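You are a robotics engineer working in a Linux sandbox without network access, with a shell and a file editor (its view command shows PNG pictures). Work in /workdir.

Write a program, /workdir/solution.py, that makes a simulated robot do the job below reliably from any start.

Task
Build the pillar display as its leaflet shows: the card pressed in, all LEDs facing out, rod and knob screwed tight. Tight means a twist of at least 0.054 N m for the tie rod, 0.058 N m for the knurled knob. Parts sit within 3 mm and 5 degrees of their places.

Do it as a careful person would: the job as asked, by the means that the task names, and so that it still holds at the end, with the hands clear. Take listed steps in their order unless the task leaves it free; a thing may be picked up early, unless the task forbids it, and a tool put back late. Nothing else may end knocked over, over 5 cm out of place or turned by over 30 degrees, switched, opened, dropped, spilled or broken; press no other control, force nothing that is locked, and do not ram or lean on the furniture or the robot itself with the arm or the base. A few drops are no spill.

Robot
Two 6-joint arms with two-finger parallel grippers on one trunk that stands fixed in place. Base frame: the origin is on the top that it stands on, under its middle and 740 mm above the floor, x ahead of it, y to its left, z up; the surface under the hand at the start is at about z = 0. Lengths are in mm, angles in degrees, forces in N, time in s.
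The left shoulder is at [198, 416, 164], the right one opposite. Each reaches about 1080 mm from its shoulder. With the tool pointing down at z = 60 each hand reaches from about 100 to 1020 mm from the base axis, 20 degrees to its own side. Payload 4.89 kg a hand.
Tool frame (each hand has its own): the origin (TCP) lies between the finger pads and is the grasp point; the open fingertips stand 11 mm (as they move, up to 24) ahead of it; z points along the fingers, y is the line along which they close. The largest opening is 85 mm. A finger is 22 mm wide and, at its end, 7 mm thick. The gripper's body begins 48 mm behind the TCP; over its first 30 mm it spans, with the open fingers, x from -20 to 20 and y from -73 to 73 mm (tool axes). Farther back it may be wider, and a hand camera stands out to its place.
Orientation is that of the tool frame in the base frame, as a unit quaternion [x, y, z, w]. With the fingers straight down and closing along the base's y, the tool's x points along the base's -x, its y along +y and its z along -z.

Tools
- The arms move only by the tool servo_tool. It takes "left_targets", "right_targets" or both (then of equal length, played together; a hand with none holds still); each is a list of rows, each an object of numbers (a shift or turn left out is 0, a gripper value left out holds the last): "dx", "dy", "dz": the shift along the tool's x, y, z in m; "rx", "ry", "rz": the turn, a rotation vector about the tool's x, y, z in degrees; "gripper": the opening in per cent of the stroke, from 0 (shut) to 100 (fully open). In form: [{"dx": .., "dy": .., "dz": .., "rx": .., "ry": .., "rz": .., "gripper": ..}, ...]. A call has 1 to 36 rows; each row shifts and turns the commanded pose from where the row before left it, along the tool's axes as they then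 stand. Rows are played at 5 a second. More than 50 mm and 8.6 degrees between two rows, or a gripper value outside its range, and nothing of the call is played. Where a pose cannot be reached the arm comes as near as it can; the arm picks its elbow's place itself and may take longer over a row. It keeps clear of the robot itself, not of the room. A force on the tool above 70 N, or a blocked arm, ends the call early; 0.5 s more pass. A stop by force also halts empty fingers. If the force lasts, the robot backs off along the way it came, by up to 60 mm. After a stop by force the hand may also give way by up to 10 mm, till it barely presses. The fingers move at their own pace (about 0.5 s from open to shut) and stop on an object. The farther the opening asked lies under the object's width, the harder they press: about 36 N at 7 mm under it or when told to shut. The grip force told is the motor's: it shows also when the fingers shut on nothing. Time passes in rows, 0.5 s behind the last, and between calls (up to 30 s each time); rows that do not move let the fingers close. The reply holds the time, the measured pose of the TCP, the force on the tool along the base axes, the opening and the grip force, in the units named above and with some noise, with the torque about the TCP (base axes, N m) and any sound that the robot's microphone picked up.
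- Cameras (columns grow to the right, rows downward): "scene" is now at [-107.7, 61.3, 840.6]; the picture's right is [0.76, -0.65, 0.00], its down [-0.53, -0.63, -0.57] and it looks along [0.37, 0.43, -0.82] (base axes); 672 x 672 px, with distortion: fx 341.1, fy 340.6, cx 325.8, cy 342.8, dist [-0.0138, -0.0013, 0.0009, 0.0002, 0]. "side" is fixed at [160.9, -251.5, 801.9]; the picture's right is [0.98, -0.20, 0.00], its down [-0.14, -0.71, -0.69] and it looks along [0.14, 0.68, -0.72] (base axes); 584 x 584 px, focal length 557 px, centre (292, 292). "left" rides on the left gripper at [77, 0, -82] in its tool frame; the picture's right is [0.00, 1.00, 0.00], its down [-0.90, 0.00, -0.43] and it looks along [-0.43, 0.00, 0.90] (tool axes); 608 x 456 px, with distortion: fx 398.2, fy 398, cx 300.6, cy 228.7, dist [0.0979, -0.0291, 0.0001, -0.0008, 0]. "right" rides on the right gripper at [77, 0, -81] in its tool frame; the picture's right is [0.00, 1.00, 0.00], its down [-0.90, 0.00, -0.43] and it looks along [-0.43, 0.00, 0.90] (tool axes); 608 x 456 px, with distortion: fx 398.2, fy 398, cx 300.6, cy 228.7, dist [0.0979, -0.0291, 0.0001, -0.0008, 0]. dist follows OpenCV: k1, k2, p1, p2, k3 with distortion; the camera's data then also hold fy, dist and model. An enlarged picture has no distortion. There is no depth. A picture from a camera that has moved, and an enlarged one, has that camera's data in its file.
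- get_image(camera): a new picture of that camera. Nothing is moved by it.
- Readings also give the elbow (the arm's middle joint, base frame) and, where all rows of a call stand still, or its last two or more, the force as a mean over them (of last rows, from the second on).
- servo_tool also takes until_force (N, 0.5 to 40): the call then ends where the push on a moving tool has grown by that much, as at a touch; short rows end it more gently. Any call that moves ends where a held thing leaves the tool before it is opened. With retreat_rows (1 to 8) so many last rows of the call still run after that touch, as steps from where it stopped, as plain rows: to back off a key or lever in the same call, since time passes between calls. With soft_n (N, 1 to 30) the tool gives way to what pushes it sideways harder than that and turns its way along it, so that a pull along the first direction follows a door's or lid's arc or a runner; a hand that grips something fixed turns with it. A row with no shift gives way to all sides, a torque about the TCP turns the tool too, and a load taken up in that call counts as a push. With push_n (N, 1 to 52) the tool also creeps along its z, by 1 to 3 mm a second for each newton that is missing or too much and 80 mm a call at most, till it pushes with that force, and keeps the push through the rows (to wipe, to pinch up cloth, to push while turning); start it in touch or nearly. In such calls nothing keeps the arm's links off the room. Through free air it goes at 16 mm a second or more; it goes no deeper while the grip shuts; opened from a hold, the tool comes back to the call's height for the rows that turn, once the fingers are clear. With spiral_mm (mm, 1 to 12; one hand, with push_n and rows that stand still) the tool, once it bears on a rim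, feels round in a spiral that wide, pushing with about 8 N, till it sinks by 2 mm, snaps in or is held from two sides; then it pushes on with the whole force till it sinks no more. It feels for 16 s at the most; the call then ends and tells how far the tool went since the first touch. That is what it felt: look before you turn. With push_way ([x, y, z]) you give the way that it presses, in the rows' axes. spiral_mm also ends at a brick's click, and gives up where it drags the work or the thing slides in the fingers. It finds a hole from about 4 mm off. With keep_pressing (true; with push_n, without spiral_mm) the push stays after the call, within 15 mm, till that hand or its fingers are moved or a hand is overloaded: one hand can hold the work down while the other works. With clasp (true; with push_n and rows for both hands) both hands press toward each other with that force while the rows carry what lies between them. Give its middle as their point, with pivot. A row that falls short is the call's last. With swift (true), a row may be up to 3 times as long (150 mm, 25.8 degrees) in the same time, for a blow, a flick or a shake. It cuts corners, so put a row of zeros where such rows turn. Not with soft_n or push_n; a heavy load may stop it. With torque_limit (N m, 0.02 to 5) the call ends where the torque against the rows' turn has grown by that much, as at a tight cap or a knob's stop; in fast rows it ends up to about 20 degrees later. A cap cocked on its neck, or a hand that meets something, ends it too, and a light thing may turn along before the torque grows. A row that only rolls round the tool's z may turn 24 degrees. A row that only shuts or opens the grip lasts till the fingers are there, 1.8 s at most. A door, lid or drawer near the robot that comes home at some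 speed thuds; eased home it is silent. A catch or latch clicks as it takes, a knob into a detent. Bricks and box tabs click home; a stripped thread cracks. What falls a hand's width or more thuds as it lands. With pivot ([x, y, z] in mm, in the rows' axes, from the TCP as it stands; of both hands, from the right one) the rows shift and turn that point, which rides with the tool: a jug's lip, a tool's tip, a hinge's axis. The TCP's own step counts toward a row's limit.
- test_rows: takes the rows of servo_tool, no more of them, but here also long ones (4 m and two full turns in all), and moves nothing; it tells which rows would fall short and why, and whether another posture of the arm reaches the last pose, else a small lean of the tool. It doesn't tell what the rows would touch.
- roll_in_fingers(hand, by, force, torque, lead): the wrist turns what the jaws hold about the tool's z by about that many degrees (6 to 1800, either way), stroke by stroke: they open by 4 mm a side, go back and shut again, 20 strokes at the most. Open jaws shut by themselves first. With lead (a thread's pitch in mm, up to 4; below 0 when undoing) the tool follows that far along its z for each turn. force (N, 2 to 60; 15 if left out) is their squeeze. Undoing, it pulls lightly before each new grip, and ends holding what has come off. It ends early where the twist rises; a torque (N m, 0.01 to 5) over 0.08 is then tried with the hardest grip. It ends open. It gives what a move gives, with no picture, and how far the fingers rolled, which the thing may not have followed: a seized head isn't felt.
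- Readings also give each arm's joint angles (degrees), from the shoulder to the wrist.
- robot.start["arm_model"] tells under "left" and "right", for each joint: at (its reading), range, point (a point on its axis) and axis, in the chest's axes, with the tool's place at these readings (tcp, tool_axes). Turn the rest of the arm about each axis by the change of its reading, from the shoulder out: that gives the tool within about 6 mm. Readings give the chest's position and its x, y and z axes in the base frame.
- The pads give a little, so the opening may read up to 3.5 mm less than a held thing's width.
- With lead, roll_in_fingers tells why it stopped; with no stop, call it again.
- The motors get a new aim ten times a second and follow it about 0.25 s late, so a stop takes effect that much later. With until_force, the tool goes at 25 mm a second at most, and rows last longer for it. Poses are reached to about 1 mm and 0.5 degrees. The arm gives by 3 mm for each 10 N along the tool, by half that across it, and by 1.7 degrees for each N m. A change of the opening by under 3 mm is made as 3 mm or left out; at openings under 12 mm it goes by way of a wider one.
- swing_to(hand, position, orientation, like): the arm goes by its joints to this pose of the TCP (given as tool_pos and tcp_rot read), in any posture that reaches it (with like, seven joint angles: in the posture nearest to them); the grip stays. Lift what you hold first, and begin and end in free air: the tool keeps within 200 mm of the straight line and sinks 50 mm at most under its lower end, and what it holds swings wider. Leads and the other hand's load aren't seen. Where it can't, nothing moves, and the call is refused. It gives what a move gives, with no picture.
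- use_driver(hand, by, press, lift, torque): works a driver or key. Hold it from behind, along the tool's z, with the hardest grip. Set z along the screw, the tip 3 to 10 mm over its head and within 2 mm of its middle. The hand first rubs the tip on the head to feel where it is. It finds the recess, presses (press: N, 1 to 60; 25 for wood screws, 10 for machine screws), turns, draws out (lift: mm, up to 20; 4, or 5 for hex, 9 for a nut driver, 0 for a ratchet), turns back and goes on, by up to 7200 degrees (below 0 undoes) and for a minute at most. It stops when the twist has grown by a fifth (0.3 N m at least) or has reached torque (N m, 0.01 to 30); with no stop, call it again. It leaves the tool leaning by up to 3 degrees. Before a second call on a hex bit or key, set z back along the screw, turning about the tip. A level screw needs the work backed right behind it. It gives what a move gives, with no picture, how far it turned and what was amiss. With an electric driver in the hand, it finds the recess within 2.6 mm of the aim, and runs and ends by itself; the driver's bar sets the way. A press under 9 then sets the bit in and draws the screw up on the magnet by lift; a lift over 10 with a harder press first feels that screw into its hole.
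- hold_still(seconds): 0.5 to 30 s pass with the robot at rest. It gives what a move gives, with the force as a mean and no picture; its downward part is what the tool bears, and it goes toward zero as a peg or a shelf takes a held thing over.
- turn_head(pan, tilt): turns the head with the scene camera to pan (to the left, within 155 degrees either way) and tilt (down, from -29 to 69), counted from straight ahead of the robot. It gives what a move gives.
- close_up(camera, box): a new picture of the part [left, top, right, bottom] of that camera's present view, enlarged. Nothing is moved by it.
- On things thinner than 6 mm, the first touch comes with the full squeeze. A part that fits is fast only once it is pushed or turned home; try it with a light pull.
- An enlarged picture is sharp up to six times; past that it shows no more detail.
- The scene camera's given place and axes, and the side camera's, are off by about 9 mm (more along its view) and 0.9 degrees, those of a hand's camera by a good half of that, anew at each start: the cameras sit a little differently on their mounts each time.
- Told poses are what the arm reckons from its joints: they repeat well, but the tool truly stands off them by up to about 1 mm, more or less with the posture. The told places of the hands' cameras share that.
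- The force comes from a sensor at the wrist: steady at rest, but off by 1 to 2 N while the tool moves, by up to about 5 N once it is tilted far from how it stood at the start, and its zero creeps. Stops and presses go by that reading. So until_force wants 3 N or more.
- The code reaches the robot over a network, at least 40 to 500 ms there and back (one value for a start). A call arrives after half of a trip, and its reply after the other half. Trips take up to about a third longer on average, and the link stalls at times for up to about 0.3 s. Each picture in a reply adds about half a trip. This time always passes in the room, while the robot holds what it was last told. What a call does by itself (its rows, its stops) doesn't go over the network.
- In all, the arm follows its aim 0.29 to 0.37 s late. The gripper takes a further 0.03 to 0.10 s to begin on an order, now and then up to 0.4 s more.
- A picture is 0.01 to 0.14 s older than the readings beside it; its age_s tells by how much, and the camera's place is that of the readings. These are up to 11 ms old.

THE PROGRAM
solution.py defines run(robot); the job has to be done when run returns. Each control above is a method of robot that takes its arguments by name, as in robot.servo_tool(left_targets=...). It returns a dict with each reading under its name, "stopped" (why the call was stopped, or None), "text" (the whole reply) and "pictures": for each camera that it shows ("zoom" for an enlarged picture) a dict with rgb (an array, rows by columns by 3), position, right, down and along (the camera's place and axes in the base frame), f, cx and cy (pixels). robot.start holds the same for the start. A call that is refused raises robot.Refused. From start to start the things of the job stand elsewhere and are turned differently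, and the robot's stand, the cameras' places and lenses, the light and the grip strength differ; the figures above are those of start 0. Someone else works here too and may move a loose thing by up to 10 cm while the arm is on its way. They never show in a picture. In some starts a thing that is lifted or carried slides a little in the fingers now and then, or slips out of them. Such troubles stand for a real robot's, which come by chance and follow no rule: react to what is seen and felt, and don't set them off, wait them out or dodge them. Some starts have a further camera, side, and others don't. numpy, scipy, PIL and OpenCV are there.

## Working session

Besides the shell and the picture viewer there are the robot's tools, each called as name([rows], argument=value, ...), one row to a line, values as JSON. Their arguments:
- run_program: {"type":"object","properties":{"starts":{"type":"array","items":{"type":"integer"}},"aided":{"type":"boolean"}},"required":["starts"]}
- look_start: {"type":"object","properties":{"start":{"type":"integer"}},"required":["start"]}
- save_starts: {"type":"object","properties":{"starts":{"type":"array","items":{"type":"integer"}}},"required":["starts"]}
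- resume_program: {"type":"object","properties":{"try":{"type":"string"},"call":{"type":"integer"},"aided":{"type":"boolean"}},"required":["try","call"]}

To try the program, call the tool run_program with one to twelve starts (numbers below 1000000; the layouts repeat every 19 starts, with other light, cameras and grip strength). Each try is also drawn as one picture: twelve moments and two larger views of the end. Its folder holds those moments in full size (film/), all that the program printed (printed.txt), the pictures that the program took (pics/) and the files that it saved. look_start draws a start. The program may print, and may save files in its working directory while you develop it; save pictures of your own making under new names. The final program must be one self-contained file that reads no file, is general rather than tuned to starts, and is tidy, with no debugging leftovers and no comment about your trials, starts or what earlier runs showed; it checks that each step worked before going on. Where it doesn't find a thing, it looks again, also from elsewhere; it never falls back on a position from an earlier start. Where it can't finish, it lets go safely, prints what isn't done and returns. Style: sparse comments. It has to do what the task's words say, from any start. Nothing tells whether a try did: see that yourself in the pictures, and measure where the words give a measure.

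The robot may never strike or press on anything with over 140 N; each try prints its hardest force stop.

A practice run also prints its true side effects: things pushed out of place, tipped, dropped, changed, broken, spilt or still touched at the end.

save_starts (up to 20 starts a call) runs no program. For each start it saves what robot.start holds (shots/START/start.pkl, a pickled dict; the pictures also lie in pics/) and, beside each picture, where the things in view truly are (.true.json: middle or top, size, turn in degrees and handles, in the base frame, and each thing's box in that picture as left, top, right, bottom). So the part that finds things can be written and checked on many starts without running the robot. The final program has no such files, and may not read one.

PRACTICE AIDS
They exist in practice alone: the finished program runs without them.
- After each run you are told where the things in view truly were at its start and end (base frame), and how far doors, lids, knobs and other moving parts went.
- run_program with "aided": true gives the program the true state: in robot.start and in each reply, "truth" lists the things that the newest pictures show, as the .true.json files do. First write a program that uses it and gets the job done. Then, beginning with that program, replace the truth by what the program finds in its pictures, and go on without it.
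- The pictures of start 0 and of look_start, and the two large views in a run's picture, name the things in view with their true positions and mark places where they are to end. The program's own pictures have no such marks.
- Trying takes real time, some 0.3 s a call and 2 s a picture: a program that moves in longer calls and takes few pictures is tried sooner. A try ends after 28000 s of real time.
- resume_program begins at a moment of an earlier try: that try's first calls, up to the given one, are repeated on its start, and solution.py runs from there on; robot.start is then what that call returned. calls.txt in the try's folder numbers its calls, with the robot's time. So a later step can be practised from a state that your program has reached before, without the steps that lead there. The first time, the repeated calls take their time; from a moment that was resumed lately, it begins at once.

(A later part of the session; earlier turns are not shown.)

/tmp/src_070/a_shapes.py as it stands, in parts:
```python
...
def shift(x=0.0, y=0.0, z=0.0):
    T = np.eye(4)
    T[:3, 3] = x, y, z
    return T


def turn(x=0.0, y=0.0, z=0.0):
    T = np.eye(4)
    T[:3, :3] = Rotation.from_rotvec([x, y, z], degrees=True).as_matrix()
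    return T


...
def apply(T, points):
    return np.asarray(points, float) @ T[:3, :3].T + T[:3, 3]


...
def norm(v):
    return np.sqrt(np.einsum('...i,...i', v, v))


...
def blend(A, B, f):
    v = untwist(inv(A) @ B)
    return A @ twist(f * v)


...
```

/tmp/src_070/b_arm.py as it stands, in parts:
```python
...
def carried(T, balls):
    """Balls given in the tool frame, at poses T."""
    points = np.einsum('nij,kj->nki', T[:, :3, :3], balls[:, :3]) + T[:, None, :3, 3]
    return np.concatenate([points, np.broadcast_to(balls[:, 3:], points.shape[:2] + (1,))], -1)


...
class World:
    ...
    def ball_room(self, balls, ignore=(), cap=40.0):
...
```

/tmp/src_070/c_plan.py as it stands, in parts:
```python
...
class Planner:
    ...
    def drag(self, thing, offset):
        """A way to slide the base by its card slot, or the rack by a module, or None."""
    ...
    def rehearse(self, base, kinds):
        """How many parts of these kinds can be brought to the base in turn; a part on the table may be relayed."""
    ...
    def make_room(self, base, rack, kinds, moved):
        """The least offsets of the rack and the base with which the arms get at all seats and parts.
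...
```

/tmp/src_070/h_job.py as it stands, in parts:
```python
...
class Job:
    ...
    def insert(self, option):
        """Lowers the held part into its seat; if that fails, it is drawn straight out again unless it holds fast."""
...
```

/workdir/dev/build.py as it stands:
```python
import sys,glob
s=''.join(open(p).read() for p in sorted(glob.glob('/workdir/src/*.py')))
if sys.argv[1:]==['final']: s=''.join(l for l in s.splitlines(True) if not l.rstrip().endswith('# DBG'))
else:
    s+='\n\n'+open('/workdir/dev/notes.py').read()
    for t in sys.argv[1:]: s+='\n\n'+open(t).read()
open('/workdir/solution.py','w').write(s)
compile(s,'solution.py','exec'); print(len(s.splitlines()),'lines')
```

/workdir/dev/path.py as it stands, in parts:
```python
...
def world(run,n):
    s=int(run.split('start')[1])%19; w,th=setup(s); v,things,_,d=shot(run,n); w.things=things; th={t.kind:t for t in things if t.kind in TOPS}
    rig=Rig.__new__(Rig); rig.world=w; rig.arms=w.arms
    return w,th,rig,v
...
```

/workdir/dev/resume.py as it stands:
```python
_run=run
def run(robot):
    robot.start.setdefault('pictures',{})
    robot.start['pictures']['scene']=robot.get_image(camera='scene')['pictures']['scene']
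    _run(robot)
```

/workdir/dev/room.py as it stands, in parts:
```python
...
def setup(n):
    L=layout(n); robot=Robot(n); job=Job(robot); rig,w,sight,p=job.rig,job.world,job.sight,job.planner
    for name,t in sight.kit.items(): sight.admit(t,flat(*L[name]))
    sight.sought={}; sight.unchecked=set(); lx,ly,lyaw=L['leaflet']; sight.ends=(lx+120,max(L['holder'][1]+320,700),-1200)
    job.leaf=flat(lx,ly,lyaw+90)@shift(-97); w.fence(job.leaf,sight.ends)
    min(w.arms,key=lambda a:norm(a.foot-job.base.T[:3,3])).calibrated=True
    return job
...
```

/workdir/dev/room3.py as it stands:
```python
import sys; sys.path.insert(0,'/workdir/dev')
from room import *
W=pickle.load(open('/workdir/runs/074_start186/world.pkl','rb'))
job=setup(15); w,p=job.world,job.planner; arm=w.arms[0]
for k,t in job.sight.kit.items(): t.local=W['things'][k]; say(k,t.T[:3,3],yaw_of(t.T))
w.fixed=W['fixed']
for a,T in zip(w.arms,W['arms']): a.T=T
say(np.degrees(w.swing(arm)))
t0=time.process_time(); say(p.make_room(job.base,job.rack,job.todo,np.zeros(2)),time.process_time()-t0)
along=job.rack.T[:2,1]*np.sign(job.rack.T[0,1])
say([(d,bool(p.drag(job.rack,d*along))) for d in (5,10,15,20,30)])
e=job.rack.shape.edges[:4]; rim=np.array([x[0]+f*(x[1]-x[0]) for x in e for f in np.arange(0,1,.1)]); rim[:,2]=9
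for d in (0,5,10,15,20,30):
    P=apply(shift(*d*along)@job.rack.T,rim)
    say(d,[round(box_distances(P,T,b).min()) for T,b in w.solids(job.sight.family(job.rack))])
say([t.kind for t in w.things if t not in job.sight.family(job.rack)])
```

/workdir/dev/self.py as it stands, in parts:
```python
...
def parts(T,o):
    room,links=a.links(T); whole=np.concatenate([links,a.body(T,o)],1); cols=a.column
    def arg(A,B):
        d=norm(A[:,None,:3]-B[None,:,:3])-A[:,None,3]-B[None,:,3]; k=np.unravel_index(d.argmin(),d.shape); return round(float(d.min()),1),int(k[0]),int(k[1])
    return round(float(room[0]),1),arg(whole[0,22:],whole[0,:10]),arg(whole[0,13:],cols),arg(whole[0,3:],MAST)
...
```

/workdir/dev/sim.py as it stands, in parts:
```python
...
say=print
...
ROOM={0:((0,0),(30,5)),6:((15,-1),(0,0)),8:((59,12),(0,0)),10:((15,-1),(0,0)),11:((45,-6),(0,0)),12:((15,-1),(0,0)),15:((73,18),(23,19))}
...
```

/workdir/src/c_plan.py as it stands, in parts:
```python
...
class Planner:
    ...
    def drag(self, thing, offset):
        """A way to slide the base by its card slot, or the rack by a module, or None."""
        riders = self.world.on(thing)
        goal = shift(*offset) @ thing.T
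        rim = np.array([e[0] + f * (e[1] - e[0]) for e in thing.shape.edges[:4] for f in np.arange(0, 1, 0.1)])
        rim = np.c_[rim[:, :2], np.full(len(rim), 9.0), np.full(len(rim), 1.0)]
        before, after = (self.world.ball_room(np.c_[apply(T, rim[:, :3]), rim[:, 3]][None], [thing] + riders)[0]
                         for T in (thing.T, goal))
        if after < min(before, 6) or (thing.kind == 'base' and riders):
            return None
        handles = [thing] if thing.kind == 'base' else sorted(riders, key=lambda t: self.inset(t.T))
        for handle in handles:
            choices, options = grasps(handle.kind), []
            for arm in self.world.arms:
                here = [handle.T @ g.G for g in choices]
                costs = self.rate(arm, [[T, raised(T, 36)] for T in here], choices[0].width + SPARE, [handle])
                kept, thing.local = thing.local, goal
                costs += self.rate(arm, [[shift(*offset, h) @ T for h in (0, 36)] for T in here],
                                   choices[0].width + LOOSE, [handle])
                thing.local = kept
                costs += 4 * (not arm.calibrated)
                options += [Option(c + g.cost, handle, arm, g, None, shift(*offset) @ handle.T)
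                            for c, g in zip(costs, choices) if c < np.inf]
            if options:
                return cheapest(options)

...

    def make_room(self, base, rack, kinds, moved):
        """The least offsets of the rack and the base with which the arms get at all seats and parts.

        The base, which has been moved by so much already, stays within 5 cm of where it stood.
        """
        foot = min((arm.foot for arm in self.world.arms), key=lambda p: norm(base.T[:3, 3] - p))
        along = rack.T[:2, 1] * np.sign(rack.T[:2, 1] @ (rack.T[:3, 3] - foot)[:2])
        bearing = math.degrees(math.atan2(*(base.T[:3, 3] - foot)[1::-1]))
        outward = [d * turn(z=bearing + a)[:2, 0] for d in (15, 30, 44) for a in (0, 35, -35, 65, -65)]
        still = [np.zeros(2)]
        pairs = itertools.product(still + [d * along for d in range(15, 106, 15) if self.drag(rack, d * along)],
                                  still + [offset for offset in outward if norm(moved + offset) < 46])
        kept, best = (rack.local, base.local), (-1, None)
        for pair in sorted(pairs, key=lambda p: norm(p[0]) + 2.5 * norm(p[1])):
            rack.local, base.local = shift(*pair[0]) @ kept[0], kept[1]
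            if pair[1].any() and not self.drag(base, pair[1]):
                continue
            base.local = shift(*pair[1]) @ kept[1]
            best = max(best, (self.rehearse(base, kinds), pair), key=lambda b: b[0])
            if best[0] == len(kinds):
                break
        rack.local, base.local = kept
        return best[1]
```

```bash
cd /workdir && python3 - <<'E'
import sys; sys.path.insert(0,'dev'); from ed import *
cut('c', '    def make_room(self, base, rack, kinds, moved):', None, '''    def make_room(self, base, rack, kinds, moved):
        """The least offsets of the rack and the base with which the arms get at all seats and parts.

        Where it can, the base, which has been moved by so much already, stays within 5 cm of where it stood.
        """
        foot = min((arm.foot for arm in self.world.arms), key=lambda p: norm(base.T[:3, 3] - p))
        along = rack.T[:2, 1] * np.sign(rack.T[:2, 1] @ (rack.T[:3, 3] - foot)[:2])
        bearing = math.degrees(math.atan2(*(base.T[:3, 3] - foot)[1::-1]))
        racks = [(d + 250 * (a != 0), d * turn(z=a)[:2, :2] @ along)
                 for a in (0, 45, -45) for d in range(15, 46 if a else 106, 15)]
        bases = [d * turn(z=bearing + a)[:2, 0] for d in (15, 30, 44, 70, 100) for a in (0, 35, -35, 65, -65)]
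        still = [(0, np.zeros(2))]
        pairs = itertools.product(still + [(cost, o) for cost, o in racks if self.drag(rack, o)],
                                  still + [(2.5 * norm(o) + 500 * (norm(moved + o) > 46), o) for o in bases])
        kept, best = (rack.local, base.local), (-1, None)
        for (_, first), (_, second) in sorted(pairs, key=lambda pair: pair[0][0] + pair[1][0]):
            rack.local, base.local = shift(*first) @ kept[0], kept[1]
            if second.any() and not self.drag(base, second):
                continue
            base.local = shift(*second) @ kept[1]
            best = max(best, (self.rehearse(base, kinds), (first, second)), key=lambda b: b[0])
            if best[0] == len(kinds):
                break
        rack.local, base.local = kept
        return best[1]
''')
sub('c','''        before, after = (self.world.ball_room(np.c_[apply(T, rim[:, :3]), rim[:, 3]][None], [thing] + riders)[0]
                         for T in (thing.T, goal))
        if after < min(before, 6) or''','''        rooms = self.world.ball_room(carried(np.array([blend(thing.T, goal, f) for f in (0, 0.5, 1)]), rim),
                                     [thing] + riders)
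        if rooms.min() < min(rooms[0], 6) or''')
E
export OMP_NUM_THREADS=1 OPENBLAS_NUM_THREADS=1; python3 dev/room3.py | sed -n 7,8p;  (timeout 500 python3 dev/room2.py - 16 17 21 29 33 28 > /tmp/r0.txt 2>&1 & timeout 500 python3 dev/room2.py - 37 40 45 48 61 54 > /tmp/r1.txt 2>&1; wait); sort -n /tmp/r0.txt /tmp/r1.txt
```

```text
(array([13., -8.]), array([17., 25.])) 3.959285625
[(5, True), (10, True), (15, False), (20, False), (30, False)]
16 L0 [237. 503.] r=196 12 12 20s [ 11. -11.][ 77. -64.] 
17 L0 [216. 515.] r=183 1 1 4s BAD
21 L8 [164. 595.] r=204 12 12 14s [0. 0.][36. 60.] 
28 L15 [221. 618.] r=255 12 12 7s [15.  4.][19. 23.] 
29 L15 [194. 570.] r=201 12 12 16s [15.  4.][67. 75.] 
33 L0 [219. 519.] r=187 12 12 19s [0. 0.][ 84. -54.] 
37 L8 [189. 578.] r=204 12 12 15s [0. 0.][44. 54.] 
40 L11 [248. 506.] r=206 12 12 8s [0. 0.][64. 29.] 
45 L15 [150. 591.] r=193 12 12 17s [15.  4.][46. 89.] 
48 L0 [235. 506.] r=195 12 12 17s [ 11. -11.][ 78. -63.] 
54 L10 [239. 463.] r=184 12 12 19s [0. 0.][29. 33.] 
61 L15 [186. 586.] r=208 12 12 16s [15.  4.][60. 80.] 
```

```bash
cd /workdir && cat > dev/room4.py <<'E'
import sys; sys.path.insert(0,'/workdir/dev')
from room import *
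for n in range(int(sys.argv[1]),19,2):
    job=setup(n); t0=time.process_time(); a,b=job.planner.make_room(job.base,job.rack,job.todo,np.zeros(2)); say(n,a,b,ROOM.get(n),f'{time.process_time()-t0:.0f}s',flush=True)
E
export OMP_NUM_THREADS=1 OPENBLAS_NUM_THREADS=1; (python3 dev/room4.py 0 > /tmp/r0.txt 2>&1 & python3 dev/room4.py 1 > /tmp/r1.txt 2>&1; wait); sort -n /tmp/r0.txt /tmp/r1.txt; python3 dev/build.py dev/resume.py
```

```text
0 [0. 0.] [30.  5.] ((0, 0), (30, 5)) 4s
1 [0. 0.] [0. 0.] None 3s
2 [0. 0.] [0. 0.] None 2s
3 [0. 0.] [0. 0.] None 2s
4 [0. 0.] [0. 0.] None 2s
5 [0. 0.] [0. 0.] None 2s
6 [15. -1.] [0. 0.] ((15, -1), (0, 0)) 2s
7 [0. 0.] [0. 0.] None 3s
8 [59. 12.] [0. 0.] ((59, 12), (0, 0)) 4s
9 [0. 0.] [0. 0.] None 2s
10 [15. -1.] [0. 0.] ((15, -1), (0, 0)) 3s
11 [45. -6.] [0. 0.] ((45, -6), (0, 0)) 3s
12 [15. -1.] [0. 0.] ((15, -1), (0, 0)) 2s
13 [0. 0.] [0. 0.] None 2s
14 [0. 0.] [0. 0.] None 3s
15 [73. 18.] [23. 19.] ((73, 18), (23, 19)) 6s
16 [0. 0.] [0. 0.] None 2s
17 [0. 0.] [0. 0.] None 3s
18 [0. 0.] [0. 0.] None 2s
2950 lines
```

resume_program(try="runs/072_start186", call=84)

```text
start 186: the program ran to its end; ended at 1363 s after 411 calls; force stops 0; side effects: none; picture: runs/075_start186/film.png
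truly, at the start (base frame, mm): pillar base middle [246.0, 572.0, 21.0], turned -99.0 degrees; corner post middle [366.0, 701.0, 75.0], turned -72.0 degrees; corner post middle [383.0, 648.0, 75.0], turned -72.0 degrees; corner post middle [427.0, 721.0, 75.0], turned -72.0 degrees; corner post middle [444.0, 668.0, 75.0], turned -72.0 degrees; narrow led module middle [206.0, 362.0, 64.0], turned -76.0 degrees; narrow led module middle [259.0, 376.0, 64.0], turned -76.0 degrees; narrow led module middle [311.0, 389.0, 64.0], turned -76.0 degrees; narrow led module middle [364.0, 402.0, 64.0], turned -76.0 degrees; pillar cap middle [408.0, 227.0, 13.0], turned -96.0 degrees; player card middle [461.0, 616.0, 34.0], turned -72.0 degrees; tie rod middle [397.0, 597.0, 83.0], turned -72.0 degrees; knurled knob middle [471.0, 500.0, 9.0], turned -40.0 degrees; carrying handle middle [471.0, -70.0, 26.0], turned -90.0 degrees; side lock middle [409.0, -38.0, 16.0], turned -90.0 degrees; lock holder middle [435.0, -70.0, 7.0], turned -90.0 degrees
truly, at the end (base frame, mm): pillar base middle [219.0, 661.0, 21.0], turned -99.0 degrees; corner post middle [261.0, 693.0, 85.0], turned -9.0 degrees; corner post middle [187.0, 704.0, 85.0], turned -9.0 degrees; corner post middle [250.0, 618.0, 85.0], turned -10.0 degrees; corner post middle [176.0, 630.0, 85.0], turned -9.0 degrees; narrow led module middle [224.0, 699.0, 94.0], turned 171.0 degrees; narrow led module middle [256.0, 655.0, 94.0], turned 82.0 degrees; narrow led module middle [182.0, 667.0, 94.0], turned -99.0 degrees; narrow led module middle [213.0, 624.0, 94.0], turned -9.0 degrees; pillar cap middle [219.0, 661.0, 161.0], turned -8.0 degrees; player card middle [235.0, 659.0, 65.0], turned -98.0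 degrees; tie rod middle [219.0, 661.0, 105.0], turned -46.0 degrees; knurled knob middle [219.0, 661.0, 183.0], turned -31.0 degrees; post holder middle [413.0, 658.0, 14.0], turned -72.0 degrees; module holder middle [370.0, 396.0, 14.0], turned -77.0 degrees
Trying again: the cap stands otherwise than it was thought to.
Trying again: the cap left the fingers.
The pillar display is built.
```

```bash
cd /workdir && python3 dev/build.py final && python3 dev/unused.py | tail -1; grep -n "DBG\|note(\|trace(\|errs(\|Spy\|truth" solution.py | head; awk 'length>120' solution.py | head -5; cp solution.py /tmp/final_076.py; rm -rf /tmp/src_076; cp -r src /tmp/src_076
```

```text
2849 lines
[]
```

run_program(starts=[188,189,190,191,192,193])

```text
start 188: the program ran to its end; ended at 969 s after 338 calls; force stops 0; side effects: none; picture: runs/076_start188/film.png
truly, at the start (base frame, mm): pillar base middle [229.0, 222.0, 21.0], turned -39.0 degrees; corner post middle [422.0, 313.0, 75.0], turned -101.0 degrees; corner post middle [412.0, 259.0, 75.0], turned -101.0 degrees; corner post middle [485.0, 301.0, 75.0], turned -101.0 degrees; corner post middle [475.0, 247.0, 75.0], turned -101.0 degrees; narrow led module middle [200.0, 37.0, 64.0], turned -84.0 degrees; narrow led module middle [254.0, 42.0, 64.0], turned -84.0 degrees; narrow led module middle [308.0, 48.0, 64.0], turned -84.0 degrees; narrow led module middle [362.0, 54.0, 64.0], turned -84.0 degrees; pillar cap middle [449.0, -213.0, 13.0], turned -63.0 degrees; player card middle [465.0, 193.0, 34.0], turned -101.0 degrees; tie rod middle [399.0, 207.0, 83.0], turned -101.0 degrees; knurled knob middle [234.0, -83.0, 9.0], turned 17.0 degrees; post holder middle [443.0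, 253.0, 14.0], turned -101.0 degrees; pillar leaflet middle [624.0, 140.0, 133.0], turned -90.0 degrees; carrying handle middle [471.0, -420.0, 26.0], turned -90.0 degrees
truly, at the end (base frame, mm): pillar base middle [229.0, 223.0, 21.0], turned -38.0 degrees; corner post middle [282.0, 230.0, 85.0], turned -128.0 degrees; corner post middle [236.0, 170.0, 85.0], turned -128.0 degrees; corner post middle [222.0, 276.0, 85.0], turned -127.0 degrees; corner post middle [176.0, 216.0, 85.0], turned -128.0 degrees; narrow led module middle [259.0, 200.0, 94.0], turned 53.0 degrees; narrow led module middle [206.0, 193.0, 94.0], turned -38.0 degrees; narrow led module middle [252.0, 253.0, 94.0], turned 143.0 degrees; narrow led module middle [199.0, 246.0, 94.0], turned -127.0 degrees; pillar cap middle [229.0, 223.0, 161.0], turned 53.0 degrees; player card middle [239.0, 237.0, 65.0], turned -37.0 degrees; tie rod middle [229.0, 223.0, 105.0], turned -34.0 degrees; knurled knob middle [229.0, 223.0, 183.0], turned 41.0 degrees; module holder middle [281.0, 45.0, 14.0], turned -84.0 degrees; post holder middle [443.0, 253.0, 14.0], turned -101.0 degrees; pillar leaflet middle [624.0, 140.0, 133.0], turned -90.0 degrees
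Trying again: the rack stands otherwise than it was thought to.
Trying again: the cap stands otherwise than it was thought to.
Trying again: the knob stands otherwise than it was thought to.
The pillar display is built.

start 189: the program ran to its end; ended at 1113 s after 361 calls; force stops 0; side effects: none; picture: runs/076_start189/film.png
truly, at the start (base frame, mm): pillar base middle [390.0, 468.0, 21.0], turned 73.0 degrees; corner post middle [422.0, 743.0, 75.0], turned -106.0 degrees; corner post middle [407.0, 690.0, 75.0], turned -106.0 degrees; corner post middle [483.0, 726.0, 75.0], turned -106.0 degrees; corner post middle [469.0, 673.0, 75.0], turned -106.0 degrees; narrow led module middle [253.0, 302.0, 64.0], turned -93.0 degrees; narrow led module middle [307.0, 299.0, 64.0], turned -93.0 degrees; narrow led module middle [361.0, 296.0, 64.0], turned -93.0 degrees; narrow led module middle [415.0, 293.0, 64.0], turned -93.0 degrees; pillar cap middle [374.0, 116.0, 13.0], turned 78.0 degrees; player card middle [454.0, 619.0, 34.0], turned -106.0 degrees; tie rod middle [390.0, 639.0, 83.0], turned -106.0 degrees; knurled knob middle [222.0, 97.0, 9.0], turned 0.0 degrees; pillar leaflet middle [624.0, 490.0, 133.0], turned -90.0 degrees; post holder middle [438.0, 681.0, 14.0], turned -106.0 degrees; side lock middle [409.0, -38.0, 16.0], turned -90.0 degrees
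truly, at the end (base frame, mm): pillar base middle [390.0, 468.0, 21.0], turned 73.0 degrees; corner post middle [437.0, 494.0, 85.0], turned -16.0 degrees; corner post middle [416.0, 422.0, 85.0], turned -107.0 degrees; corner post middle [344.0, 443.0, 85.0], turned -107.0 degrees; corner post middle [365.0, 515.0, 85.0], turned -106.0 degrees; narrow led module middle [401.0, 505.0, 94.0], turned 164.0 degrees; narrow led module middle [427.0, 458.0, 94.0], turned 74.0 degrees; narrow led module middle [379.0, 432.0, 94.0], turned -16.0 degrees; narrow led module middle [354.0, 479.0, 94.0], turned -106.0 degrees; pillar cap middle [391.0, 468.0, 161.0], turned 164.0 degrees; player card middle [374.0, 473.0, 65.0], turned 74.0 degrees; tie rod middle [390.0, 468.0, 105.0], turned -145.0 degrees; knurled knob middle [390.0, 468.0, 183.0], turned 47.0 degrees; pillar leaflet middle [624.0, 490.0, 133.0], turned -90.0 degrees; module holder middle [334.0, 297.0, 14.0], turned -93.0 degrees; post holder middle [438.0, 681.0, 14.0], turned -106.0 degrees
The pillar display is built.

start 190: the program ran to its end; ended at 1037 s after 353 calls; force stops 0; side effects: none; picture: runs/076_start190/film.png
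truly, at the start (base frame, mm): pillar base middle [269.0, 458.0, 21.0], turned 47.0 degrees; corner post middle [273.0, 703.0, 75.0], turned -74.0 degrees; corner post middle [288.0, 650.0, 75.0], turned -74.0 degrees; corner post middle [335.0, 721.0, 75.0], turned -74.0 degrees; corner post middle [350.0, 668.0, 75.0], turned -74.0 degrees; narrow led module middle [289.0, 300.0, 64.0], turned -90.0 degrees; narrow led module middle [343.0, 300.0, 64.0], turned -90.0 degrees; narrow led module middle [397.0, 300.0, 64.0], turned -90.0 degrees; narrow led module middle [451.0, 300.0, 64.0], turned -90.0 degrees; pillar cap middle [218.0, 150.0, 13.0], turned -179.0 degrees; player card middle [365.0, 615.0, 34.0], turned -74.0 degrees; tie rod middle [300.0, 598.0, 83.0], turned -74.0 degrees; knurled knob middle [321.0, 165.0, 9.0], turned -33.0 degrees; pillar leaflet middle [613.0, 476.0, 133.0], turned -89.0 degrees; side lock middle [409.0, -38.0, 16.0], turned -90.0 degrees; carrying handle middle [471.0, -70.0, 26.0], turned -90.0 degrees
truly, at the end (base frame, mm): pillar base middle [298.0, 462.0, 21.0], turned 44.0 degrees; corner post middle [299.0, 515.0, 85.0], turned -136.0 degrees; corner post middle [352.0, 462.0, 85.0], turned -136.0 degrees; corner post middle [298.0, 409.0, 85.0], turned -136.0 degrees; corner post middle [246.0, 463.0, 85.0], turned -136.0 degrees; narrow led module middle [326.0, 489.0, 94.0], turned 134.0 degrees; narrow led module middle [325.0, 436.0, 94.0], turned 44.0 degrees; narrow led module middle [273.0, 489.0, 94.0], turned -136.0 degrees; narrow led module middle [272.0, 436.0, 94.0], turned -46.0 degrees; pillar cap middle [298.0, 462.0, 161.0], turned -136.0 degrees; player card middle [287.0, 474.0, 65.0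], turned 44.0 degrees; tie rod middle [298.0, 462.0, 105.0], turned -87.0 degrees; knurled knob middle [298.0, 462.0, 183.0], turned 28.0 degrees; module holder middle [370.0, 300.0, 14.0], turned -90.0 degrees; post holder middle [319.0, 659.0, 14.0], turned -74.0 degrees; pillar leaflet middle [613.0, 476.0, 133.0], turned -89.0 degrees
Trying again: the rack stands otherwise than it was thought to.
The pillar display is built.

start 191: the program ran to its end; ended at 968 s after 351 calls; force stops 0; side effects: none; picture: runs/076_start191/film.png
truly, at the start (base frame, mm): pillar base middle [257.0, -7.0, 21.0], turned -76.0 degrees; corner post middle [175.0, 256.0, 75.0], turned -71.0 degrees; corner post middle [194.0, 205.0, 75.0], turned -71.0 degrees; corner post middle [236.0, 278.0, 75.0], turned -71.0 degrees; corner post middle [254.0, 226.0, 75.0], turned -71.0 degrees; narrow led module middle [242.0, -229.0, 64.0], turned -88.0 degrees; narrow led module middle [296.0, -227.0, 64.0], turned -88.0 degrees; narrow led module middle [350.0, -225.0, 64.0], turned -88.0 degrees; narrow led module middle [404.0, -223.0, 64.0], turned -88.0 degrees; pillar cap middle [208.0, -375.0, 13.0], turned -81.0 degrees; player card middle [273.0, 174.0, 34.0], turned -71.0 degrees; tie rod middle [209.0, 154.0, 83.0], turned -71.0 degrees; knurled knob middle [120.0, -109.0, 9.0], turned 37.0 degrees; pillar leaflet middle [562.0, 93.0, 133.0], turned -87.0 degrees; carrying handle middle [421.0, -570.0, 26.0], turned -90.0 degrees; tile leaflet middle [574.0, -840.0, 133.0], turned -90.0 degrees
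truly, at the end (base frame, mm): pillar base middle [257.0, -7.0, 21.0], turned -76.0 degrees; corner post middle [303.0, -35.0, 85.0], turned -166.0 degrees; corner post middle [285.0, 38.0, 85.0], turned -167.0 degrees; corner post middle [230.0, -53.0, 85.0], turned -166.0 degrees; corner post middle [212.0, 20.0, 85.0], turned -77.0 degrees; narrow led module middle [266.0, -44.0, 94.0], turned 14.0 degrees; narrow led module middle [249.0, 29.0, 94.0], turned -167.0 degrees; narrow led module middle [221.0, -17.0, 94.0], turned -76.0 degrees; narrow led module middle [294.0, 2.0, 94.0], turned 104.0 degrees; pillar cap middle [258.0, -7.0, 161.0], turned -77.0 degrees; player card middle [274.0, -4.0, 65.0], turned -77.0 degrees; tie rod middle [257.0, -7.0, 105.0], turned -74.0 degrees; knurled knob middle [257.0, -7.0, 183.0], turned -20.0 degrees; post holder middle [224.0, 215.0, 14.0], turned -70.0 degrees; module holder middle [323.0, -226.0, 14.0], turned -88.0 degrees; pillar leaflet middle [562.0, 93.0, 133.0], turned -87.0 degrees
Trying again: the holder stands otherwise than it was thought to.
Trying again: the knob stands otherwise than it was thought to.
The pillar display is built.

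start 192: the program ran to its end; ended at 1005 s after 358 calls; force stops 0; side effects: none; picture: runs/076_start192/film.png
truly, at the start (base frame, mm): pillar base middle [356.0, -71.0, 21.0], turned 153.0 degrees; corner post middle [326.0, 226.0, 75.0], turned -102.0 degrees; corner post middle [315.0, 172.0, 75.0], turned -102.0 degrees; corner post middle [389.0, 212.0, 75.0], turned -102.0 degrees; corner post middle [378.0, 158.0, 75.0], turned -102.0 degrees; narrow led module middle [310.0, -230.0, 64.0], turned -99.0 degrees; narrow led module middle [363.0, -239.0, 64.0], turned -99.0 degrees; narrow led module middle [416.0, -247.0, 64.0], turned -99.0 degrees; narrow led module middle [470.0, -256.0, 64.0], turned -99.0 degrees; pillar cap middle [489.0, -412.0, 13.0], turned 26.0 degrees; player card middle [367.0, 105.0, 34.0], turned -102.0 degrees; tie rod middle [301.0, 120.0, 83.0], turned -102.0 degrees; knurled knob middle [169.0, -167.0, 9.0], turned -170.0 degrees; pillar leaflet middle [627.0, -53.0, 133.0], turned -90.0 degrees; carrying handle middle [471.0, -620.0, 26.0], turned -90.0 degrees; side lock middle [409.0, -588.0, 16.0], turned -90.0 degrees
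truly, at the end (base frame, mm): pillar base middle [356.0, -71.0, 21.0], turned 153.0 degrees; corner post middle [339.0, -20.0, 85.0], turned -118.0 degrees; corner post middle [305.0, -87.0, 85.0], turned -116.0 degrees; corner post middle [373.0, -121.0, 85.0], turned -117.0 degrees; corner post middle [406.0, -54.0, 85.0], turned -117.0 degrees; narrow led module middle [322.0, -54.0, 94.0], turned -117.0 degrees; narrow led module middle [373.0, -37.0, 94.0], turned 154.0 degrees; narrow led module middle [390.0, -88.0, 94.0], turned 64.0 degrees; narrow led module middle [338.0, -104.0, 94.0], turned -26.0 degrees; pillar cap middle [356.0, -70.0, 161.0], turned 64.0 degrees; player card middle [348.0, -86.0, 65.0], turned 154.0 degrees; tie rod middle [356.0, -71.0, 105.0], turned -120.0 degrees; knurled knob middle [356.0, -71.0, 183.0], turned 133.0 degrees; module holder middle [390.0, -243.0, 14.0], turned -99.0 degrees; pillar leaflet middle [627.0, -53.0, 133.0], turned -90.0 degrees; post holder middle [346.0, 165.0, 14.0], turned -102.0 degrees
Trying again: the post left the fingers.
The pillar display is built.

start 193: the program ran to its end; ended at 1149 s after 363 calls; force stops 0; side effects: none; picture: runs/076_start193/film.png
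truly, at the start (base frame, mm): pillar base middle [235.0, 230.0, 21.0], turned 69.0 degrees; corner post middle [395.0, 384.0, 75.0], turned -92.0 degrees; corner post middle [393.0, 329.0, 75.0], turned -92.0 degrees; corner post middle [459.0, 382.0, 75.0], turned -92.0 degrees; corner post middle [457.0, 327.0, 75.0], turned -92.0 degrees; narrow led module middle [299.0, -5.0, 64.0], turned -84.0 degrees; narrow led module middle [353.0, 1.0, 64.0], turned -84.0 degrees; narrow led module middle [407.0, 7.0, 64.0], turned -84.0 degrees; narrow led module middle [461.0, 12.0, 64.0], turned -84.0 degrees; pillar cap middle [157.0, -116.0, 13.0], turned 13.0 degrees; player card middle [456.0, 272.0, 34.0], turned -92.0 degrees; tie rod middle [388.0, 276.0, 83.0], turned -92.0 degrees; knurled knob middle [361.0, -285.0, 9.0], turned 105.0 degrees; pillar leaflet middle [611.0, 151.0, 133.0], turned -89.0 degrees; module holder middle [380.0, 4.0, 14.0], turned -84.0 degrees; post holder middle [425.0, 328.0, 14.0], turned -92.0 degrees
truly, at the end (base frame, mm): pillar base middle [235.0, 230.0, 21.0], turned 69.0 degrees; corner post middle [284.0, 252.0, 85.0], turned -110.0 degrees; corner post middle [257.0, 182.0, 85.0], turned -112.0 degrees; corner post middle [213.0, 279.0, 85.0], turned -111.0 degrees; corner post middle [187.0, 209.0, 85.0], turned -113.0 degrees; narrow led module middle [271.0, 217.0, 94.0], turned 69.0 degrees; narrow led module middle [221.0, 195.0, 94.0], turned -21.0 degrees; narrow led module middle [248.0, 266.0, 94.0], turned 158.0 degrees; narrow led module middle [200.0, 244.0, 94.0], turned -111.0 degrees; pillar cap middle [235.0, 230.0, 161.0], turned 69.0 degrees; player card middle [219.0, 237.0, 65.0], turned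 69.0 degrees; tie rod middle [235.0, 230.0, 105.0], turned -62.0 degrees; knurled knob middle [235.0, 230.0, 183.0], turned 143.0 degrees; post holder middle [426.0, 328.0, 14.0], turned -91.0 degrees; module holder middle [380.0, 4.0, 14.0], turned -84.0 degrees; pillar leaflet middle [611.0, 151.0, 133.0], turned -89.0 degrees
Trying again: the rack stands otherwise than it was thought to.
Trying again: the cap has to be looked at again.
Trying again: the knob has to be looked at again.
The pillar display is built.
```

run_program(starts=[194,195,196,197,198,199])

```text
start 194: the program ran to its end; ended at 1117 s after 411 calls; force stops 0; side effects: none; picture: runs/077_start194/film.png
truly, at the start (base frame, mm): pillar base middle [349.0, 54.0, 21.0], turned -154.0 degrees; corner post middle [224.0, 328.0, 75.0], turned -91.0 degrees; corner post middle [223.0, 273.0, 75.0], turned -91.0 degrees; corner post middle [288.0, 327.0, 75.0], turned -91.0 degrees; corner post middle [287.0, 272.0, 75.0], turned -91.0 degrees; narrow led module middle [237.0, -103.0, 64.0], turned -92.0 degrees; narrow led module middle [291.0, -105.0, 64.0], turned -92.0 degrees; narrow led module middle [345.0, -107.0, 64.0], turned -92.0 degrees; narrow led module middle [399.0, -108.0, 64.0], turned -92.0 degrees; pillar cap middle [135.0, -257.0, 13.0], turned 144.0 degrees; player card middle [286.0, 217.0, 34.0], turned -91.0 degrees; tie rod middle [219.0, 220.0, 83.0], turned -91.0 degrees; knurled knob middle [178.0, -4.0, 9.0], turned -139.0 degrees; pillar leaflet middle [570.0, 154.0, 133.0], turned -88.0 degrees; carrying handle middle [421.0, -470.0, 26.0], turned -90.0 degrees; module holder middle [318.0, -106.0, 14.0], turned -92.0 degrees
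truly, at the end (base frame, mm): pillar base middle [349.0, 54.0, 21.0], turned -154.0 degrees; corner post middle [331.0, 3.0, 85.0], turned -154.0 degrees; corner post middle [399.0, 36.0, 85.0], turned -155.0 degrees; corner post middle [298.0, 71.0, 85.0], turned -154.0 degrees; corner post middle [366.0, 104.0, 85.0], turned -154.0 degrees; narrow led module middle [315.0, 37.0, 94.0], turned -64.0 degrees; narrow led module middle [383.0, 70.0, 94.0], turned 116.0 degrees; narrow led module middle [365.0, 19.0, 94.0], turned 26.0 degrees; narrow led module middle [333.0, 87.0, 94.0], turned -154.0 degrees; pillar cap middle [349.0, 53.0, 161.0], turned -154.0 degrees; player card middle [356.0, 39.0, 65.0], turned -154.0 degrees; tie rod middle [349.0, 54.0, 105.0], turned -148.0 degrees; knurled knob middle [349.0, 54.0, 183.0], turned -139.0 degrees; module holder middle [318.0, -106.0, 14.0], turned -92.0 degrees; pillar leaflet middle [570.0, 154.0, 133.0], turned -88.0 degrees; post holder middle [256.0, 273.0, 14.0], turned -90.0 degrees
Trying again: the card has slid in the fingers.
Trying again: the rod stands otherwise than it was thought to.
Trying again: the module left the fingers.
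The pillar display is built.

start 195: the program ran to its end; ended at 1138 s after 379 calls; force stops 0; side effects: none; picture: runs/077_start195/film.png
truly, at the start (base frame, mm): pillar base middle [338.0, -77.0, 21.0], turned 38.0 degrees; corner post middle [351.0, 220.0, 75.0], turned -102.0 degrees; corner post middle [340.0, 166.0, 75.0], turned -102.0 degrees; corner post middle [414.0, 206.0, 75.0], turned -102.0 degrees; corner post middle [402.0, 153.0, 75.0], turned -102.0 degrees; narrow led module middle [289.0, -250.0, 64.0], turned -90.0 degrees; narrow led module middle [343.0, -250.0, 64.0], turned -90.0 degrees; narrow led module middle [397.0, -251.0, 64.0], turned -90.0 degrees; narrow led module middle [451.0, -251.0, 64.0], turned -90.0 degrees; pillar cap middle [207.0, -405.0, 13.0], turned -78.0 degrees; player card middle [391.0, 99.0, 34.0], turned -102.0 degrees; tie rod middle [325.0, 115.0, 83.0], turned -102.0 degrees; knurled knob middle [444.0, -373.0, 9.0], turned 128.0 degrees; side lock middle [409.0, -588.0, 16.0], turned -90.0 degrees; carrying handle middle [471.0, -620.0, 26.0], turned -90.0 degrees; magnet foot middle [312.0, -564.0, 18.0], turned -90.0 degrees
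truly, at the end (base frame, mm): pillar base middle [338.0, -77.0, 21.0], turned 38.0 degrees; corner post middle [285.0, -71.0, 85.0], turned -141.0 degrees; corner post middle [344.0, -25.0, 85.0], turned -142.0 degrees; corner post middle [331.0, -130.0, 85.0], turned -142.0 degrees; corner post middle [390.0, -84.0, 85.0], turned -142.0 degrees; narrow led module middle [361.0, -107.0, 94.0], turned 37.0 degrees; narrow led module middle [314.0, -48.0, 94.0], turned -142.0 degrees; narrow led module middle [367.0, -55.0, 94.0], turned 128.0 degrees; narrow led module middle [308.0, -100.0, 94.0], turned -52.0 degrees; pillar cap middle [338.0, -77.0, 161.0], turned -52.0 degrees; player card middle [327.0, -64.0, 65.0], turned 38.0 degrees; tie rod middle [338.0, -77.0, 105.0], turned -97.0 degrees; knurled knob middle [338.0, -77.0, 183.0], turned 129.0 degrees; module holder middle [370.0, -251.0, 14.0], turned -90.0 degrees; pillar leaflet middle [620.0, -38.0, 133.0], turned -92.0 degrees; post holder middle [371.0, 159.0, 14.0], turned -102.0 degrees
Trying again: the post has slid in the fingers.
Trying again: the module left the fingers.
The pillar display is built.

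start 196: the program ran to its end; ended at 1176 s after 421 calls; force stops 0; side effects: none; picture: runs/077_start196/film.png
truly, at the start (base frame, mm): pillar base middle [347.0, 459.0, 21.0], turned -54.0 degrees; corner post middle [354.0, 747.0, 75.0], turned -115.0 degrees; corner post middle [331.0, 697.0, 75.0], turned -115.0 degrees; corner post middle [412.0, 720.0, 75.0], turned -115.0 degrees; corner post middle [389.0, 670.0, 75.0], turned -115.0 degrees; narrow led module middle [243.0, 287.0, 64.0], turned -92.0 degrees; narrow led module middle [297.0, 285.0, 64.0], turned -92.0 degrees; narrow led module middle [351.0, 283.0, 64.0], turned -92.0 degrees; narrow led module middle [405.0, 280.0, 64.0], turned -92.0 degrees; pillar cap middle [362.0, 136.0, 13.0], turned 34.0 degrees; player card middle [366.0, 620.0, 34.0], turned -115.0 degrees; tie rod middle [306.0, 650.0, 83.0], turned -115.0 degrees; knurled knob middle [562.0, 204.0, 9.0], turned 6.0 degrees; carrying handle middle [471.0, -70.0, 26.0], turned -90.0 degrees; side lock middle [409.0, -38.0, 16.0], turned -90.0 degrees; lock holder middle [435.0, -70.0, 7.0], turned -90.0 degrees
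truly, at the end (base frame, mm): pillar base middle [347.0, 459.0, 21.0], turned -54.0 degrees; corner post middle [355.0, 511.0, 85.0], turned -144.0 degrees; corner post middle [399.0, 451.0, 85.0], turned -144.0 degrees; corner post middle [295.0, 467.0, 85.0], turned -144.0 degrees; corner post middle [339.0, 407.0, 85.0], turned -144.0 degrees; narrow led module middle [378.0, 481.0, 94.0], turned 125.0 degrees; narrow led module middle [369.0, 429.0, 94.0], turned 36.0 degrees; narrow led module middle [325.0, 490.0, 94.0], turned -145.0 degrees; narrow led module middle [317.0, 437.0, 94.0], turned -54.0 degrees; pillar cap middle [348.0, 459.0, 161.0], turned 126.0 degrees; player card middle [361.0, 469.0, 65.0], turned -54.0 degrees; tie rod middle [347.0, 459.0, 105.0], turned -141.0 degrees; knurled knob middle [347.0, 459.0, 183.0], turned 105.0 degrees; module holder middle [339.0, 283.0, 14.0], turned -92.0 degrees; pillar leaflet middle [618.0, 461.0, 133.0], turned -88.0 degrees; post holder middle [360.0, 683.0, 14.0], turned -115.0 degrees
Trying again: the module left the fingers.
Trying again: the module left the fingers.
The pillar display is built.

start 197: the program ran to its end; ended at 1110 s after 383 calls; force stops 0; side effects: none; picture: runs/077_start197/film.png
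truly, at the start (base frame, mm): pillar base middle [418.0, -95.0, 21.0], turned 78.0 degrees; corner post middle [290.0, 220.0, 75.0], turned -76.0 degrees; corner post middle [303.0, 167.0, 75.0], turned -76.0 degrees; corner post middle [352.0, 236.0, 75.0], turned -76.0 degrees; corner post middle [365.0, 182.0, 75.0], turned -76.0 degrees; narrow led module middle [219.0, -266.0, 64.0], turned -82.0 degrees; narrow led module middle [273.0, -258.0, 64.0], turned -82.0 degrees; narrow led module middle [326.0, -250.0, 64.0], turned -82.0 degrees; narrow led module middle [380.0, -242.0, 64.0], turned -82.0 degrees; pillar cap middle [261.0, -435.0, 13.0], turned 17.0 degrees; player card middle [379.0, 129.0, 34.0], turned -76.0 degrees; tie rod middle [313.0, 115.0, 83.0], turned -76.0 degrees; knurled knob middle [181.0, -73.0, 9.0], turned 85.0 degrees; carrying handle middle [471.0, -620.0, 26.0], turned -90.0 degrees; side lock middle [409.0, -588.0, 16.0], turned -90.0 degrees; pillar leaflet middle [620.0, -73.0, 133.0], turned -90.0 degrees
truly, at the end (base frame, mm): pillar base middle [418.0, -95.0, 21.0], turned 78.0 degrees; corner post middle [446.0, -139.0, 85.0], turned -12.0 degrees; corner post middle [373.0, -123.0, 85.0], turned -104.0 degrees; corner post middle [463.0, -67.0, 85.0], turned -102.0 degrees; corner post middle [390.0, -50.0, 85.0], turned -12.0 degrees; narrow led module middle [409.0, -131.0, 94.0], turned -12.0 degrees; narrow led module middle [455.0, -103.0, 94.0], turned 77.0 degrees; narrow led module middle [427.0, -58.0, 94.0], turned 166.0 degrees; narrow led module middle [381.0, -86.0, 94.0], turned -103.0 degrees; pillar cap middle [418.0, -94.0, 161.0], turned -12.0 degrees; player card middle [402.0, -90.0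, 65.0], turned 78.0 degrees; tie rod middle [418.0, -95.0, 105.0], turned -97.0 degrees; knurled knob middle [418.0, -95.0, 183.0], turned 47.0 degrees; pillar leaflet middle [620.0, -73.0, 133.0], turned -90.0 degrees; module holder middle [300.0, -254.0, 14.0], turned -82.0 degrees; post holder middle [335.0, 175.0, 14.0], turned -76.0 degrees
Trying again: the post has slid in the fingers.
Trying again: the cap left the fingers.
Trying again: the knob stands otherwise than it was thought to.
The pillar display is built.

start 198: the program ran to its end; ended at 1113 s after 427 calls; force stops 0; side effects: none; picture: runs/077_start198/film.png
truly, at the start (base frame, mm): pillar base middle [234.0, 650.0, 21.0], turned 174.0 degrees; corner post middle [346.0, 814.0, 75.0], turned -86.0 degrees; corner post middle [350.0, 759.0, 75.0], turned -86.0 degrees; corner post middle [410.0, 818.0, 75.0], turned -86.0 degrees; corner post middle [413.0, 763.0, 75.0], turned -86.0 degrees; narrow led module middle [231.0, 393.0, 64.0], turned -78.0 degrees; narrow led module middle [284.0, 404.0, 64.0], turned -78.0 degrees; narrow led module middle [337.0, 415.0, 64.0], turned -78.0 degrees; narrow led module middle [390.0, 426.0, 64.0], turned -78.0 degrees; pillar cap middle [376.0, 207.0, 13.0], turned -122.0 degrees; player card middle [418.0, 709.0, 34.0], turned -86.0 degrees; tie rod middle [350.0, 706.0, 83.0], turned -86.0 degrees; knurled knob middle [509.0, 434.0, 9.0], turned 6.0 degrees; module holder middle [310.0, 409.0, 14.0], turned -78.0 degrees; carrying handle middle [471.0, 30.0, 26.0], turned -90.0 degrees; side lock middle [409.0, 62.0, 16.0], turned -90.0 degrees
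truly, at the end (base frame, mm): pillar base middle [234.0, 650.0, 21.0], turned 174.0 degrees; corner post middle [275.0, 683.0, 85.0], turned -96.0 degrees; corner post middle [201.0, 691.0, 85.0], turned -96.0 degrees; corner post middle [268.0, 609.0, 85.0], turned -95.0 degrees; corner post middle [193.0, 616.0, 85.0], turned -96.0 degrees; narrow led module middle [238.0, 688.0, 94.0], turned 174.0 degrees; narrow led module middle [272.0, 646.0, 94.0], turned 84.0 degrees; narrow led module middle [196.0, 654.0, 94.0], turned -96.0 degrees; narrow led module middle [231.0, 612.0, 94.0], turned -6.0 degrees; pillar cap middle [234.0, 650.0, 161.0], turned -6.0 degrees; player card middle [232.0, 633.0, 65.0], turned 174.0 degrees; tie rod middle [234.0, 650.0, 105.0], turned -49.0 degrees; knurled knob middle [234.0, 650.0, 183.0], turned -20.0 degrees; post holder middle [382.0, 761.0, 14.0], turned -86.0 degrees; module holder middle [307.0, 408.0, 14.0], turned -77.0 degrees; pillar leaflet middle [606.0, 679.0, 133.0], turned -91.0 degrees
Trying again: the post left the fingers.
The pillar display is built.

start 199: the program ran to its end; ended at 1065 s after 347 calls; force stops 0; side effects: none; picture: runs/077_start199/film.png
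truly, at the start (base frame, mm): pillar base middle [384.0, 127.0, 21.0], turned 53.0 degrees; corner post middle [345.0, 440.0, 75.0], turned -106.0 degrees; corner post middle [330.0, 387.0, 75.0], turned -106.0 degrees; corner post middle [407.0, 423.0, 75.0], turned -106.0 degrees; corner post middle [392.0, 370.0, 75.0], turned -106.0 degrees; narrow led module middle [322.0, -73.0, 64.0], turned -92.0 degrees; narrow led module middle [376.0, -75.0, 64.0], turned -92.0 degrees; narrow led module middle [430.0, -77.0, 64.0], turned -92.0 degrees; narrow led module middle [484.0, -78.0, 64.0], turned -92.0 degrees; pillar cap middle [213.0, -157.0, 13.0], turned -178.0 degrees; player card middle [377.0, 317.0, 34.0], turned -106.0 degrees; tie rod middle [313.0, 337.0, 83.0], turned -106.0 degrees; knurled knob middle [217.0, 0.0, 9.0], turned -54.0 degrees; module holder middle [403.0, -76.0, 14.0], turned -92.0 degrees; pillar leaflet middle [624.0, 140.0, 133.0], turned -90.0 degrees; post holder middle [361.0, 379.0, 14.0], turned -106.0 degrees
truly, at the end (base frame, mm): pillar base middle [383.0, 127.0, 21.0], turned 53.0 degrees; corner post middle [331.0, 120.0, 85.0], turned 143.0 degrees; corner post middle [391.0, 74.0, 85.0], turned -126.0 degrees; corner post middle [376.0, 179.0, 85.0], turned -127.0 degrees; corner post middle [436.0, 134.0, 85.0], turned -127.0 degrees; narrow led module middle [361.0, 97.0, 94.0], turned -37.0 degrees; narrow led module middle [406.0, 157.0, 94.0], turned 143.0 degrees; narrow led module middle [414.0, 105.0, 94.0], turned 53.0 degrees; narrow led module middle [354.0, 150.0, 94.0], turned -127.0 degrees; pillar cap middle [383.0, 126.0, 161.0], turned -127.0 degrees; player card middle [370.0, 137.0,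 65.0], turned 53.0 degrees; tie rod middle [383.0, 127.0, 105.0], turned -164.0 degrees; knurled knob middle [383.0, 127.0, 183.0], turned -71.0 degrees; pillar leaflet middle [624.0, 140.0, 133.0], turned -90.0 degrees; module holder middle [403.0, -76.0, 14.0], turned -92.0 degrees; post holder middle [361.0, 379.0, 14.0], turned -106.0 degrees
Trying again: the rack stands otherwise than it was thought to.
Trying again: the cap stands otherwise than it was thought to.
Trying again: the knob stands otherwise than it was thought to.
The pillar display is built.
```

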